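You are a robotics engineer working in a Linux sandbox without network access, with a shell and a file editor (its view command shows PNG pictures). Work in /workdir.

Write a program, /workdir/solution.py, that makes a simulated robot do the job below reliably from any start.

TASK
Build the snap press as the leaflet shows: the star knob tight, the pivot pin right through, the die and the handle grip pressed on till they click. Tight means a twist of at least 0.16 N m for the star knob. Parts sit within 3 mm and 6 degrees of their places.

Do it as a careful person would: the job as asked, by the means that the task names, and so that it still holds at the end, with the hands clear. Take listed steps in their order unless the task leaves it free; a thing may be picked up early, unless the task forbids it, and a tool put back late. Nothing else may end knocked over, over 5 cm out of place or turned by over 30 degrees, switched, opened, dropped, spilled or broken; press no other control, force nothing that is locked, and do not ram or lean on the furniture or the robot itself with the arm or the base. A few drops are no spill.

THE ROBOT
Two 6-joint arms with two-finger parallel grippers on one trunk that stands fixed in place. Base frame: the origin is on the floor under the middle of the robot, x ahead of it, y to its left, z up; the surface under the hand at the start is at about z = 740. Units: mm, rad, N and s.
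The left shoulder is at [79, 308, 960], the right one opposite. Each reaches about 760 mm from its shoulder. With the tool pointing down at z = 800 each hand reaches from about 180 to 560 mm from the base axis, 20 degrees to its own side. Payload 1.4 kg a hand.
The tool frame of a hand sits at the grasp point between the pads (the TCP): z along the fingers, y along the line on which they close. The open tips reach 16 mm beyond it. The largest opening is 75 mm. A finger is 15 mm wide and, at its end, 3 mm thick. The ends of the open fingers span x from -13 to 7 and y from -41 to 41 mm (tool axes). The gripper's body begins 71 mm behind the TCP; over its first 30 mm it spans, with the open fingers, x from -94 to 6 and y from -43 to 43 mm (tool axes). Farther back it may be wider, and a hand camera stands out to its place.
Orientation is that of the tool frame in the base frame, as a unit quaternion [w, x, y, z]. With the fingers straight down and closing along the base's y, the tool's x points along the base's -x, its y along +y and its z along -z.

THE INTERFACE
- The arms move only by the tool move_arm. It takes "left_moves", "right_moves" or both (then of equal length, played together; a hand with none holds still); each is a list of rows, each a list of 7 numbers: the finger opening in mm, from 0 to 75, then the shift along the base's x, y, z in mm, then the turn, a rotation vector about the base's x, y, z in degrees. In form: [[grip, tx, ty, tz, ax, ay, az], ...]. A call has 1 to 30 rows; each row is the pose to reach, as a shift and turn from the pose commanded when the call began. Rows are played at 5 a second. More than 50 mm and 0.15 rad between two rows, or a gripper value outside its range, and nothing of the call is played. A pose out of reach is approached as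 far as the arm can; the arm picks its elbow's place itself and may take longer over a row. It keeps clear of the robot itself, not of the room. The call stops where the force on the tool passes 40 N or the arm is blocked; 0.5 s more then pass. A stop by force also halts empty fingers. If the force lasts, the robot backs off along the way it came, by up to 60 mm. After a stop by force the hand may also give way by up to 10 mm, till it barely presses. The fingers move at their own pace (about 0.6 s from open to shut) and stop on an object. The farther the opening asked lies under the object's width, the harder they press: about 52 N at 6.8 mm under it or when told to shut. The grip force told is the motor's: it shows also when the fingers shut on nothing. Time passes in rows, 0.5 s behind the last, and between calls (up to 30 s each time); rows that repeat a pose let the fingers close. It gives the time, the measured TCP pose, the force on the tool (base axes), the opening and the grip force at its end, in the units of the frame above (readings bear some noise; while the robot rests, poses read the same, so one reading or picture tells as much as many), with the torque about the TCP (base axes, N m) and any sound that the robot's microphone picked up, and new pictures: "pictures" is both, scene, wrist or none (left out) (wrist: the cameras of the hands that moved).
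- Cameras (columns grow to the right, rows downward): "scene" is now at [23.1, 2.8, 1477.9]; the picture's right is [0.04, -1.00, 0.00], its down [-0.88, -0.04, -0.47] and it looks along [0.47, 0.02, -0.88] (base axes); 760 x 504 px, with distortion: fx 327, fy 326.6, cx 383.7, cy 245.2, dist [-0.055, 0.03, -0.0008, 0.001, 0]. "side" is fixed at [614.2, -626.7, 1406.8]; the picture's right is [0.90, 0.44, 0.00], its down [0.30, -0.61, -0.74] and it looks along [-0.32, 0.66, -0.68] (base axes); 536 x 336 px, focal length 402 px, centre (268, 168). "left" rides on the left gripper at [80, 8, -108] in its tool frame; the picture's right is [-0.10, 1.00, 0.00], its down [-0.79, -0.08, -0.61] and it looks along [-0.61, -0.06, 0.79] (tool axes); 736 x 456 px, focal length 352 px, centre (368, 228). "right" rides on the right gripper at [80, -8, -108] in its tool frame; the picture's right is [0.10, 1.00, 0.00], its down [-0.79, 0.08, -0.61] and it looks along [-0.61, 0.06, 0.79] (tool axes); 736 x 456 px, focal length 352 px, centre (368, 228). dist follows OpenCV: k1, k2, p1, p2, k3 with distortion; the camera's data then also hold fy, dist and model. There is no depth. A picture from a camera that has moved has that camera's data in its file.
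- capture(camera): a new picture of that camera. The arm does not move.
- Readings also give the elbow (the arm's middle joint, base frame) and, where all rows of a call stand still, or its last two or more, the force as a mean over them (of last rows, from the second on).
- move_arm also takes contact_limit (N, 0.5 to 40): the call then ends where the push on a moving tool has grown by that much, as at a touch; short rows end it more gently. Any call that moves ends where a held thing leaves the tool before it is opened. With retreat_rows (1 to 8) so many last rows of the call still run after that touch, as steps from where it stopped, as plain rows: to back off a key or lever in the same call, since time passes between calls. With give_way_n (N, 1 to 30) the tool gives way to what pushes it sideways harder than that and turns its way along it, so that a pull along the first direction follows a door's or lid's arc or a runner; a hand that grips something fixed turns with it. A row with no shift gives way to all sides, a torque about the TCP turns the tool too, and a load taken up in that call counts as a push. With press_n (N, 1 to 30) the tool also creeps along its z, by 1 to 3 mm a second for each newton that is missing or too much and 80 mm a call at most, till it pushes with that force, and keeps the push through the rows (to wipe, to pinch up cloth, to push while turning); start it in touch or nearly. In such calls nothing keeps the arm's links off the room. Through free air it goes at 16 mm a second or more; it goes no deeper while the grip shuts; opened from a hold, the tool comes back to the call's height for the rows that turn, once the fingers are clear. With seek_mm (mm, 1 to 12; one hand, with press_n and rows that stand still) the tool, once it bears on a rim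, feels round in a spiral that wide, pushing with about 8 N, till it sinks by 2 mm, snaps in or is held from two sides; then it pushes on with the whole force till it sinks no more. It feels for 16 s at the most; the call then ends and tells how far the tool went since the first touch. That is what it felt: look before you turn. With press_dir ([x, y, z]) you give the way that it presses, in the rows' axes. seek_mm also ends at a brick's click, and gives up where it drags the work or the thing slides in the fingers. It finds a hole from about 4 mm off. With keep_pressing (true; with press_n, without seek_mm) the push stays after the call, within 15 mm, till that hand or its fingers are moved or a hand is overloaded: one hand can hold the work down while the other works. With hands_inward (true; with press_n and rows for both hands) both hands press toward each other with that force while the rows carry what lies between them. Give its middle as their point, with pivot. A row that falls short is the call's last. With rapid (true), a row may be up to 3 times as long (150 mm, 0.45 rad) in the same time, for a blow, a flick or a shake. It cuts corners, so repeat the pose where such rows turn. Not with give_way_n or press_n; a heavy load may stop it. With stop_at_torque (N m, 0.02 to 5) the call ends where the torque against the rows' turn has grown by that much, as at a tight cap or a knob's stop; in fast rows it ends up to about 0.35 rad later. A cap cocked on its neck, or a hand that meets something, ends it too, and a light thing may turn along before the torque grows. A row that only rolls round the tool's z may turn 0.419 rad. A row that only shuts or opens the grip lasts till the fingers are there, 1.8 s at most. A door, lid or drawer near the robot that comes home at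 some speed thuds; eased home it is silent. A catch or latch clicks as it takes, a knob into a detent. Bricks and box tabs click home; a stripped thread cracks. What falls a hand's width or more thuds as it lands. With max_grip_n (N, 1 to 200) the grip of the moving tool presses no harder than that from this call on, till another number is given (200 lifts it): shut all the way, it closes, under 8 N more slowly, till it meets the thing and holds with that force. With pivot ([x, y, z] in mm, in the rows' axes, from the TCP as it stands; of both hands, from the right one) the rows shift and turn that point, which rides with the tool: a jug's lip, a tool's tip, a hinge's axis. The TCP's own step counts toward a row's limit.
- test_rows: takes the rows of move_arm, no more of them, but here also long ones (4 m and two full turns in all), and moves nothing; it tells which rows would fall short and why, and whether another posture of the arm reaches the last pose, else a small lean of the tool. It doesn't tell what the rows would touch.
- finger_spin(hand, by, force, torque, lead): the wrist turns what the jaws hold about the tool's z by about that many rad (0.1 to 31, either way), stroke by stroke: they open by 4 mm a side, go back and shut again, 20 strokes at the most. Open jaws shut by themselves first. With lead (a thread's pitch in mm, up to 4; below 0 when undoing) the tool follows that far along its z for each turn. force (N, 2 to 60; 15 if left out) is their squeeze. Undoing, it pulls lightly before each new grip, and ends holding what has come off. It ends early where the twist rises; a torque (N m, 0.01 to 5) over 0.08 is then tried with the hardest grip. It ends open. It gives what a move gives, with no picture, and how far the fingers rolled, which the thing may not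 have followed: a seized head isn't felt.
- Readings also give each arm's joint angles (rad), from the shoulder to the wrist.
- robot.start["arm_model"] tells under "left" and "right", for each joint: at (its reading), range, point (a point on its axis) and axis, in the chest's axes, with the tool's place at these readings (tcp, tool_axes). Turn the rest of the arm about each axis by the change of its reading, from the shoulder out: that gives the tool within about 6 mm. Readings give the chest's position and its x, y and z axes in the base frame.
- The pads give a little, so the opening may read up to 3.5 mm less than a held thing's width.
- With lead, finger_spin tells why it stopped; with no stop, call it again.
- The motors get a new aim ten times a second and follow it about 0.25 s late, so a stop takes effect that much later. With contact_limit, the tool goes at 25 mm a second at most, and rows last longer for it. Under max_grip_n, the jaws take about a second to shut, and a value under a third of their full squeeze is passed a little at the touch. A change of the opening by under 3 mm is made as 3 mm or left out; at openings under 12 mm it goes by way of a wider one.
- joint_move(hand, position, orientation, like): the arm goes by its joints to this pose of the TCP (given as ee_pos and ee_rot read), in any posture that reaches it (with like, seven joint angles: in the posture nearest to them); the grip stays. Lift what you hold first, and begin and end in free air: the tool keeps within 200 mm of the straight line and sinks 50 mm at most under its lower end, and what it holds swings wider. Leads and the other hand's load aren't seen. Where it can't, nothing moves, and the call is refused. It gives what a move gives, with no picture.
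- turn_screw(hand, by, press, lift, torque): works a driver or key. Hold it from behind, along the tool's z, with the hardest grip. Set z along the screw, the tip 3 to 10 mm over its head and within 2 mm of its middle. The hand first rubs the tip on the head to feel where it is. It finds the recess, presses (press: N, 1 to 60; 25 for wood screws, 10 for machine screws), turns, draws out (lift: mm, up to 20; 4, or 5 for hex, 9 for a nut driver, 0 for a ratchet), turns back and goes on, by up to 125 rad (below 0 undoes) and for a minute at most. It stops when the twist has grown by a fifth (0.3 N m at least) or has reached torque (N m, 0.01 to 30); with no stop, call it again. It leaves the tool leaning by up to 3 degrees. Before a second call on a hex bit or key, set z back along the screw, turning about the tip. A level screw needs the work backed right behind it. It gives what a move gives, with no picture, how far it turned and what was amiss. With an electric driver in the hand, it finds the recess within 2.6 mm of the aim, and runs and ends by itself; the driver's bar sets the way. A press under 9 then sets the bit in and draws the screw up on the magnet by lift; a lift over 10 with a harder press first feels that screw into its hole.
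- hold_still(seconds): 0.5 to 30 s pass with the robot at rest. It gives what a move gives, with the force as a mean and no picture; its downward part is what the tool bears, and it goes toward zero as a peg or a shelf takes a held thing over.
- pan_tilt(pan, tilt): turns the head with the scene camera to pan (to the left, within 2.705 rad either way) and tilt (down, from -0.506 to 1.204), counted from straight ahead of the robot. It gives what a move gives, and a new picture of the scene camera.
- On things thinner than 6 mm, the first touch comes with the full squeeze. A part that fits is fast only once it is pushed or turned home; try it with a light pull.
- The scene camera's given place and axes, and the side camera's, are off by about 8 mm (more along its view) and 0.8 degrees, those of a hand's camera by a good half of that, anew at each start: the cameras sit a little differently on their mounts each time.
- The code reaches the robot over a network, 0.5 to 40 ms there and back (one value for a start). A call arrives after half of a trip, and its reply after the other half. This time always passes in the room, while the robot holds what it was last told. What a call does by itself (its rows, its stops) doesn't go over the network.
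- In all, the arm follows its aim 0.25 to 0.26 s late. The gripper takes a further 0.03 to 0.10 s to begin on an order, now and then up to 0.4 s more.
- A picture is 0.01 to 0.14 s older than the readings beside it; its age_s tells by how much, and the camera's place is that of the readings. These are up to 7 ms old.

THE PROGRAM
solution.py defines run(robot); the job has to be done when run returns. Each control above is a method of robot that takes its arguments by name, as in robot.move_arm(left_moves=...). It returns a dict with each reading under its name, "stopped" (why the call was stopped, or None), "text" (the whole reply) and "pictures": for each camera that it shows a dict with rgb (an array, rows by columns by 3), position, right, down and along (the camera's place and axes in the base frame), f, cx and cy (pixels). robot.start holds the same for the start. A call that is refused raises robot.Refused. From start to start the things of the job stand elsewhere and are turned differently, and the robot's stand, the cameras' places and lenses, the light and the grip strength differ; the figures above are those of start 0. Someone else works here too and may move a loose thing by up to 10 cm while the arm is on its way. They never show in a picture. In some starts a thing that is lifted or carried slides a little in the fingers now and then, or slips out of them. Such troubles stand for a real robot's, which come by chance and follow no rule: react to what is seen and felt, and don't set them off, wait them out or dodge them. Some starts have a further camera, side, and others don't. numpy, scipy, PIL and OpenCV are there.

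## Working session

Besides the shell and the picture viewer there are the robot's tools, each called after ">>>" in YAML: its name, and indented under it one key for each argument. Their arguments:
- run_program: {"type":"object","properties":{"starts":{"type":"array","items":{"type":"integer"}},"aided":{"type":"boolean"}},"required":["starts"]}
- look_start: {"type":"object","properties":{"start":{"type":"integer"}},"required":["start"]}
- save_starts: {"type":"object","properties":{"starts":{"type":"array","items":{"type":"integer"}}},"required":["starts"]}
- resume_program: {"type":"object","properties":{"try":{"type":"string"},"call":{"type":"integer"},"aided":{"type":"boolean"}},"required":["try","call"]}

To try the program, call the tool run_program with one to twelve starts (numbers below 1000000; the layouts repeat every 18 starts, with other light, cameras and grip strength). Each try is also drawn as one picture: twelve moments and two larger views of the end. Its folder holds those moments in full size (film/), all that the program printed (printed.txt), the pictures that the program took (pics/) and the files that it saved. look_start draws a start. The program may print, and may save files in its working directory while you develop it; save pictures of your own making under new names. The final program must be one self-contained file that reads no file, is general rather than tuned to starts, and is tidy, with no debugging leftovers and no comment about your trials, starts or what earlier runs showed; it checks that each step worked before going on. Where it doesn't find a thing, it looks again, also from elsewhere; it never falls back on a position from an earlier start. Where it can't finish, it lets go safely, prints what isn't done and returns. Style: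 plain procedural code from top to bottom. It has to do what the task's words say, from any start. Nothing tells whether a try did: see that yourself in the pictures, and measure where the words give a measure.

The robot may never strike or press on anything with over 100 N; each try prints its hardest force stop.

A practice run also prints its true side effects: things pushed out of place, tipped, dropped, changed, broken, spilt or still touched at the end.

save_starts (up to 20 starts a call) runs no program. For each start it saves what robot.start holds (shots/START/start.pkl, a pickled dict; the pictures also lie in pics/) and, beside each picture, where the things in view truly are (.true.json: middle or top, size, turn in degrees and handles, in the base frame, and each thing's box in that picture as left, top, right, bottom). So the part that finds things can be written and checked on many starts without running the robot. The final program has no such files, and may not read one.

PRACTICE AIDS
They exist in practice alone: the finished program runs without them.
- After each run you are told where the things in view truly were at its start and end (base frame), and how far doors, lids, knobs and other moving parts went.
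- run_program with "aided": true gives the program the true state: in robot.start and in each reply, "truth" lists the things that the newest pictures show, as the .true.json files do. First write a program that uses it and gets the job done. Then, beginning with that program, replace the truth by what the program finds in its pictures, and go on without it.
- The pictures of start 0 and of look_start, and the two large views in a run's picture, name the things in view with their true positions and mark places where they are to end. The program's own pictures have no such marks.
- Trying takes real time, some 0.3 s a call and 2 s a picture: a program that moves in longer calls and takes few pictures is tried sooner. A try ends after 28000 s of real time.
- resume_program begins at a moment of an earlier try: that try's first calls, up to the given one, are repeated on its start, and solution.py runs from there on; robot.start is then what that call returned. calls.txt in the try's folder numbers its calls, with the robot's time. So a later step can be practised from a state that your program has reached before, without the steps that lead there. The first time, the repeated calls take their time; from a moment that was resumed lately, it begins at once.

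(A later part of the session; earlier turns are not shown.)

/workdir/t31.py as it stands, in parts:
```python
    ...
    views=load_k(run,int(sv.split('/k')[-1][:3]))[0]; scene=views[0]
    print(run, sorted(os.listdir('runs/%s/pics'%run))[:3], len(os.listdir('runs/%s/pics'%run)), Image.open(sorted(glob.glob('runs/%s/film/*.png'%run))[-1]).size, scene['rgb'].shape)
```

>>> run_program:
  starts: [165,166,167,168,169]

```text
start 165: the program ran to its end; ended at 1394 s after 1024 calls; force stops 0; side effects: none; picture: runs/062_start165/film.png
truly, at the start (base frame, mm): press head middle [521.0, -291.0, 792.0], turned -90.0 degrees; return spring middle [305.0, 113.0, 759.0], turned -7.0 degrees; press ram middle [299.0, 50.0, 794.0], turned -144.0 degrees; press lever middle [430.0, -237.0, 769.0], turned 76.0 degrees; pivot pin middle [350.0, -280.0, 767.0], turned -90.0 degrees; lower die middle [366.0, 316.0, 761.0], turned -179.0 degrees; star knob middle [264.0, -138.0, 756.0], turned -76.0 degrees; handle grip middle [435.0, 220.0, 766.0], turned 178.0 degrees; coiled strap middle [360.0, 581.0, 749.0], turned 90.0 degrees; folded orange pouch middle [460.0, 565.0, 749.0], turned -96.0 degrees; snap press base middle [485.0, 3.0, 814.0], turned -90.0 degrees; snap press work board middle [435.0, 0.0, 759.0], turned -90.0 degrees; folded green pouch middle [560.0, 600.0, 749.0], turned -86.0 degrees; pink mailer right inner wall middle [410.0, 707.0, 741.0], turned to 0.0 degrees (shut 90.0, open 0.0); pink mailer right wall top middle [410.0, 740.0, 741.0], turned to 0.0 degrees (shut 90.0, open 0.0)
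truly, at the end (base frame, mm): press head middle [486.0, -11.0, 877.0], turned -89.0 degrees; return spring middle [486.0, 40.0, 873.0], turned 27.0 degrees; press ram middle [485.0, 40.0, 849.0], turned -125.0 degrees; press lever middle [485.0, 55.0, 906.0], turned 90.0 degrees; pivot pin middle [481.0, 1.0, 906.0], turned -85.0 degrees; lower die middle [486.0, 40.0, 779.0], turned -57.0 degrees; star knob middle [486.0, -60.0, 876.0], turned 12.0 degrees; handle grip middle [485.0, 127.0, 904.0], turned 179.0 degrees; coiled strap middle [360.0, 581.0, 749.0], turned 90.0 degrees; folded orange pouch middle [460.0, 565.0, 749.0], turned -96.0 degrees; pink mailer right inner wall middle [410.0, 707.0, 741.0], turned to 0.0 degrees (shut 90.0, open 0.0)
truly, parts that move: pink mailer right inner wall turns from 90 (shut) to 0 (open) degrees: 0 at the start, 0 to 0 on the way, 0 at the end; pink mailer right wall top turns from 90 (shut) to 0 (open) degrees: 0 at the start, 0 to 0 on the way, 0 at the end; pink mailer right front ear turns from 90 (shut) to 0 (open) degrees: -0 at the start, -0 to -0 on the way, -0 at the end; pink mailer right outer wall turns from 90 (shut) to 0 (open) degrees: -0 at the start, -0 to -0 on the way, -0 at the end; pink mailer right back ear turns from 90 (shut) to 0 (open) degrees: 0 at the start, 0 to 0 on the way, 0 at the end
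The press is built.

start 166: the program ran to its end; ended at 1414 s after 1024 calls; force stops 0; side effects: none; picture: runs/062_start166/film.png
truly, at the start (base frame, mm): press head middle [572.0, -143.0, 792.0], turned -99.0 degrees; return spring middle [303.0, 2.0, 759.0], turned -112.0 degrees; press ram middle [519.0, 298.0, 794.0], turned -19.0 degrees; press lever middle [430.0, -237.0, 769.0], turned 71.0 degrees; pivot pin middle [350.0, -280.0, 767.0], turned -90.0 degrees; lower die middle [362.0, 314.0, 761.0], turned -107.0 degrees; star knob middle [381.0, -223.0, 760.0], turned -46.0 degrees; handle grip middle [435.0, 220.0, 766.0], turned 177.0 degrees; snap press work board middle [435.0, 0.0, 759.0], turned -90.0 degrees; snap press base middle [485.0, 3.0, 814.0], turned -90.0 degrees
truly, at the end (base frame, mm): press head middle [486.0, -11.0, 877.0], turned -90.0 degrees; return spring middle [485.0, 40.0, 873.0], turned -75.0 degrees; press ram middle [485.0, 39.0, 849.0], turned -69.0 degrees; press lever middle [486.0, 54.0, 906.0], turned 89.0 degrees; pivot pin middle [481.0, 2.0, 906.0], turned -89.0 degrees; lower die middle [486.0, 40.0, 779.0], turned -24.0 degrees; star knob middle [486.0, -60.0, 876.0], turned -102.0 degrees; handle grip middle [486.0, 126.0, 904.0], turned 179.0 degrees; coiled strap middle [360.0, 581.0, 749.0], turned 90.0 degrees; folded orange pouch middle [460.0, 565.0, 749.0], turned -96.0 degrees; pink mailer right inner wall middle [410.0, 707.0, 741.0], turned to 0.0 degrees (shut 90.0, open 0.0); pink mailer right wall top middle [410.0, 740.0, 741.0], turned to 0.0 degrees (shut 90.0, open 0.0); pink mailer right front ear middle [324.0, 783.0, 741.0], turned to -0.0 degrees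 (shut 90.0, open 0.0)
truly, parts that move: pink mailer right inner wall turns from 90 (shut) to 0 (open) degrees: 0 at the start, 0 to 0 on the way, 0 at the end; pink mailer right wall top turns from 90 (shut) to 0 (open) degrees: 0 at the start, 0 to 0 on the way, 0 at the end; pink mailer right front ear turns from 90 (shut) to 0 (open) degrees: -0 at the start, -0 to -0 on the way, -0 at the end; pink mailer right outer wall turns from 90 (shut) to 0 (open) degrees: -0 at the start, -0 to -0 on the way, -0 at the end; pink mailer right back ear turns from 90 (shut) to 0 (open) degrees: 0 at the start, 0 to 0 on the way, 0 at the end
The press is built.

start 167: the program ran to its end; ended at 1418 s after 1039 calls; force stops 0; side effects: none; picture: runs/062_start167/film.png
truly, at the start (base frame, mm): press head middle [346.0, 83.0, 792.0], turned -108.0 degrees; return spring middle [555.0, 380.0, 759.0], turned 64.0 degrees; press ram middle [611.0, 138.0, 794.0], turned 148.0 degrees; press lever middle [480.0, -137.0, 769.0], turned 81.0 degrees; pivot pin middle [400.0, -180.0, 767.0], turned -90.0 degrees; lower die middle [416.0, 412.0, 761.0], turned -5.0 degrees; star knob middle [363.0, -97.0, 760.0], turned 48.0 degrees; handle grip middle [485.0, 320.0, 766.0], turned 177.0 degrees; snap press work board middle [485.0, 100.0, 759.0], turned -90.0 degrees; snap press base middle [535.0, 103.0, 814.0], turned -90.0 degrees
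truly, at the end (base frame, mm): press head middle [534.0, 88.0, 877.0], turned -90.0 degrees; return spring middle [534.0, 140.0, 873.0], turned 35.0 degrees; press ram middle [534.0, 140.0, 849.0], turned 147.0 degrees; press lever middle [534.0, 153.0, 906.0], turned 87.0 degrees; pivot pin middle [530.0, 101.0, 906.0], turned -86.0 degrees; lower die middle [535.0, 139.0, 779.0], turned -22.0 degrees; star knob middle [534.0, 39.0, 876.0], turned 9.0 degrees; handle grip middle [535.0, 225.0, 904.0], turned 179.0 degrees; coiled strap middle [410.0, 681.0, 749.0], turned 90.0 degrees; folded orange pouch middle [510.0, 665.0, 749.0], turned -96.0 degrees
truly, parts that move: pink mailer right inner wall turns from 90 (shut) to 0 (open) degrees: 0 at the start, 0 to 0 on the way, 0 at the end; pink mailer right wall top turns from 90 (shut) to 0 (open) degrees: 0 at the start, 0 to 0 on the way, 0 at the end; pink mailer right outer wall turns from 90 (shut) to 0 (open) degrees: -0 at the start, -0 to -0 on the way, -0 at the end
Setback: the lever has not stayed in its seat
The press is built.

start 168: the program ran to its end; ended at 1336 s after 947 calls; force stops 0; side effects: none; picture: runs/062_start168/film.png
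truly, at the start (base frame, mm): press head middle [610.0, -93.0, 790.0], turned 179.0 degrees; return spring middle [355.0, 546.0, 750.0], turned 23.0 degrees; press ram middle [563.0, 208.0, 794.0], turned 50.0 degrees; press lever middle [430.0, -87.0, 769.0], turned 71.0 degrees; pivot pin middle [350.0, -130.0, 767.0], turned -90.0 degrees; lower die middle [392.0, 492.0, 749.0], turned 117.0 degrees; star knob middle [340.0, -75.0, 760.0], turned -135.0 degrees; handle grip middle [435.0, 370.0, 766.0], turned 177.0 degrees; coiled strap middle [360.0, 731.0, 749.0], turned 90.0 degrees; folded orange pouch middle [460.0, 715.0, 749.0], turned -96.0 degrees; snap press base middle [485.0, 153.0, 814.0], turned -90.0 degrees; snap press work board middle [435.0, 150.0, 759.0], turned -90.0 degrees
truly, at the end (base frame, mm): press head middle [485.0, 139.0, 877.0], turned -90.0 degrees; return spring middle [484.0, 190.0, 874.0], turned 19.0 degrees; press ram middle [485.0, 191.0, 849.0], turned 51.0 degrees; press lever middle [486.0, 206.0, 906.0], turned 85.0 degrees; pivot pin middle [481.0, 153.0, 907.0], turned -86.0 degrees; lower die middle [485.0, 190.0, 779.0], turned -36.0 degrees; star knob middle [485.0, 90.0, 876.0], turned -78.0 degrees; handle grip middle [486.0, 278.0, 905.0], turned 179.0 degrees; coiled strap middle [360.0, 731.0, 749.0], turned 90.0 degrees
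truly, parts that move: pink mailer right inner wall turns from 90 (shut) to 0 (open) degrees: 0 at the start, 0 to 0 on the way, 0 at the end; pink mailer right wall top turns from 90 (shut) to 0 (open) degrees: 0 at the start, 0 to 0 on the way, 0 at the end; pink mailer right front ear turns from 90 (shut) to 0 (open) degrees: -0 at the start, -0 to -0 on the way, -0 at the end; pink mailer right outer wall turns from 90 (shut) to 0 (open) degrees: -0 at the start, -0 to -0 on the way, -0 at the end; pink mailer right back ear turns from 90 (shut) to 0 (open) degrees: 0 at the start, 0 to 0 on the way, 0 at the end
Setback: the spring has slipped from the fingers
Setback: the left arm was stopped: stopped in row 1 (left hand): the held thing left the tool; the commanded pose is now the measured one
The press is built.

start 169: the program ran to its end; ended at 1250 s after 882 calls; force stops 0; side effects: none; picture: runs/062_start169/film.png
truly, at the start (base frame, mm): press head middle [563.0, -268.0, 792.0], turned -53.0 degrees; return spring middle [358.0, 97.0, 759.0], turned 57.0 degrees; press ram middle [385.0, 177.0, 794.0], turned -143.0 degrees; press lever middle [430.0, -187.0, 769.0], turned 72.0 degrees; pivot pin middle [350.0, -230.0, 767.0], turned -90.0 degrees; lower die middle [278.0, 357.0, 752.0], turned -162.0 degrees; star knob middle [277.0, -205.0, 751.0], turned -124.0 degrees; handle grip middle [435.0, 270.0, 766.0], turned 178.0 degrees; snap press work board middle [435.0, 50.0, 759.0], turned -90.0 degrees; snap press base middle [485.0, 53.0, 814.0], turned -90.0 degrees
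truly, at the end (base frame, mm): press head middle [485.0, 39.0, 877.0], turned -90.0 degrees; return spring middle [485.0, 90.0, 873.0], turned -82.0 degrees; press ram middle [486.0, 90.0, 849.0], turned 74.0 degrees; press lever middle [486.0, 104.0, 906.0], turned 91.0 degrees; pivot pin middle [480.0, 52.0, 906.0], turned -86.0 degrees; lower die middle [485.0, 90.0, 779.0], turned -111.0 degrees; star knob middle [485.0, -10.0, 876.0], turned 179.0 degrees; handle grip middle [486.0, 176.0, 904.0], turned 179.0 degrees; coiled strap middle [360.0, 631.0, 749.0], turned 90.0 degrees; folded orange pouch middle [460.0, 615.0, 749.0], turned -96.0 degrees
truly, parts that move: pink mailer right inner wall turns from 90 (shut) to 0 (open) degrees: 0 at the start, 0 to 0 on the way, 0 at the end; pink mailer right wall top turns from 90 (shut) to 0 (open) degrees: 0 at the start, 0 to 0 on the way, 0 at the end; pink mailer right outer wall turns from 90 (shut) to 0 (open) degrees: -0 at the start, -0 to -0 on the way, -0 at the end; pink mailer right back ear turns from 90 (shut) to 0 (open) degrees: 0 at the start, 0 to 0 on the way, 0 at the end; pink mailer right front ear turns from 90 (shut) to 0 (open) degrees: -0 at the start, -0 to -0 on the way, -0 at the end
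Setback: the head has slipped from the fingers
Setback: no free way for the left arm
Setback: no free way for the right arm
The press is built.
```

```bash
cd /workdir && for d in runs/061_* runs/062_*; do cmp solution.py $d/solution.py || echo differs $d; done; ls runs/062_start169/film | tail -4; python - <<'EOF'
import cv2, glob, numpy as np
tiles=[]
for d in sorted(glob.glob('/workdir/runs/06[12]_*')):
    im=cv2.imread(sorted(glob.glob(d+'/film/*'))[-1]) if False else cv2.imread(d+'/film.png')[400:600,960:1280]
    f=[p for p in sorted(glob.glob(d+'/film/*.png')) if 'scene' in p] or sorted(glob.glob(d+'/film/*.png'))
    im=cv2.imread(f[-1]); h,w=im.shape[:2]
    im=cv2.resize(im[int(.2*h):int(.66*h),int(.27*w):int(.73*w)],(480,320),interpolation=cv2.INTER_CUBIC)
    cv2.putText(im,d[-3:],(5,22),0,.7,(0,255,255),2); tiles.append(im)
tiles+= [np.zeros_like(tiles[0])]*2
cv2.imwrite('/workdir/v/ends.png',np.vstack([np.hstack(tiles[i:i+3]) for i in range(0,12,3)]))
EOF
grep -h Setback runs/06[12]_*/printed.txt | sort | uniq -c
```

```text
08_791s.png
09_934s.png
10_1090s.png
11_1250s.png
      2 Setback: no free way for the left arm
      1 Setback: no free way for the right arm
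      3 Setback: something is in the way of the left hand
      1 Setback: the die has slipped from the fingers
      1 Setback: the fingers missed the grip
      1 Setback: the head has slipped from the fingers
      2 Setback: the left arm was stopped: stopped in row 1 (left hand): the held thing left the tool; the commanded pose is now the measured one
      1 Setback: the lever has not stayed in its seat
      1 Setback: the ram has slipped from the fingers
      1 Setback: the spring has slipped from the fingers
```

View /workdir/v/ends.png

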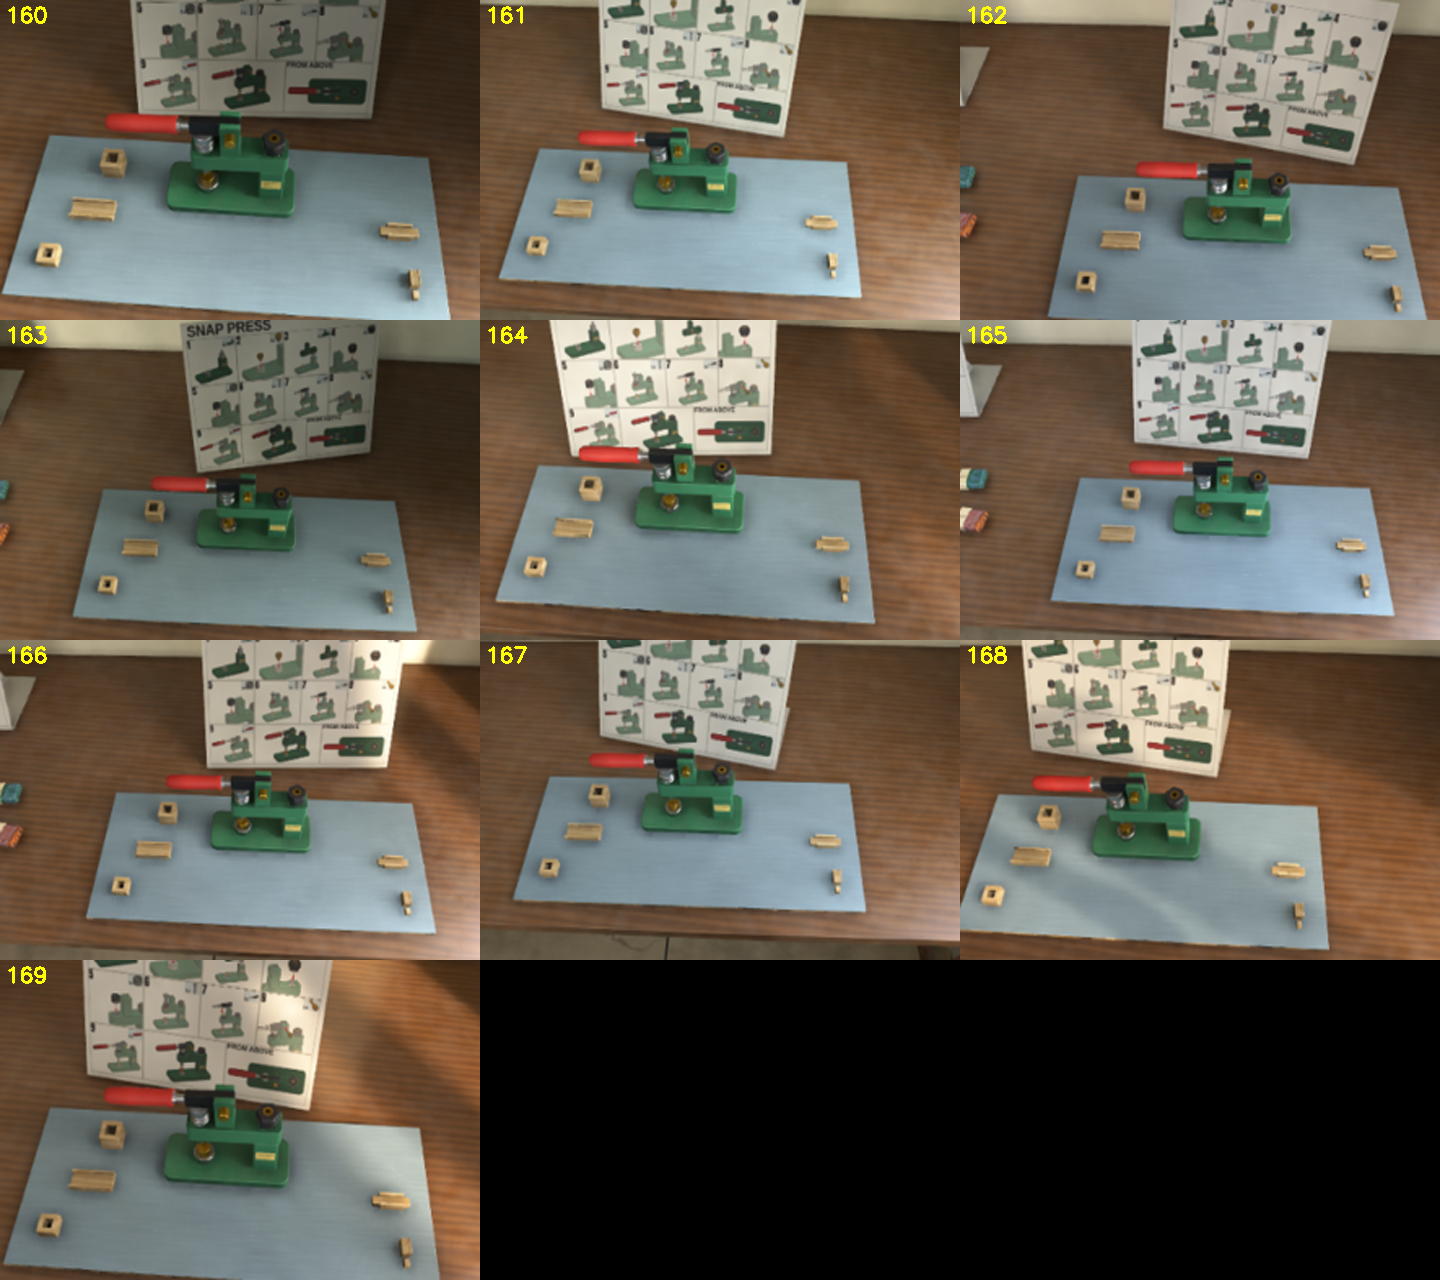

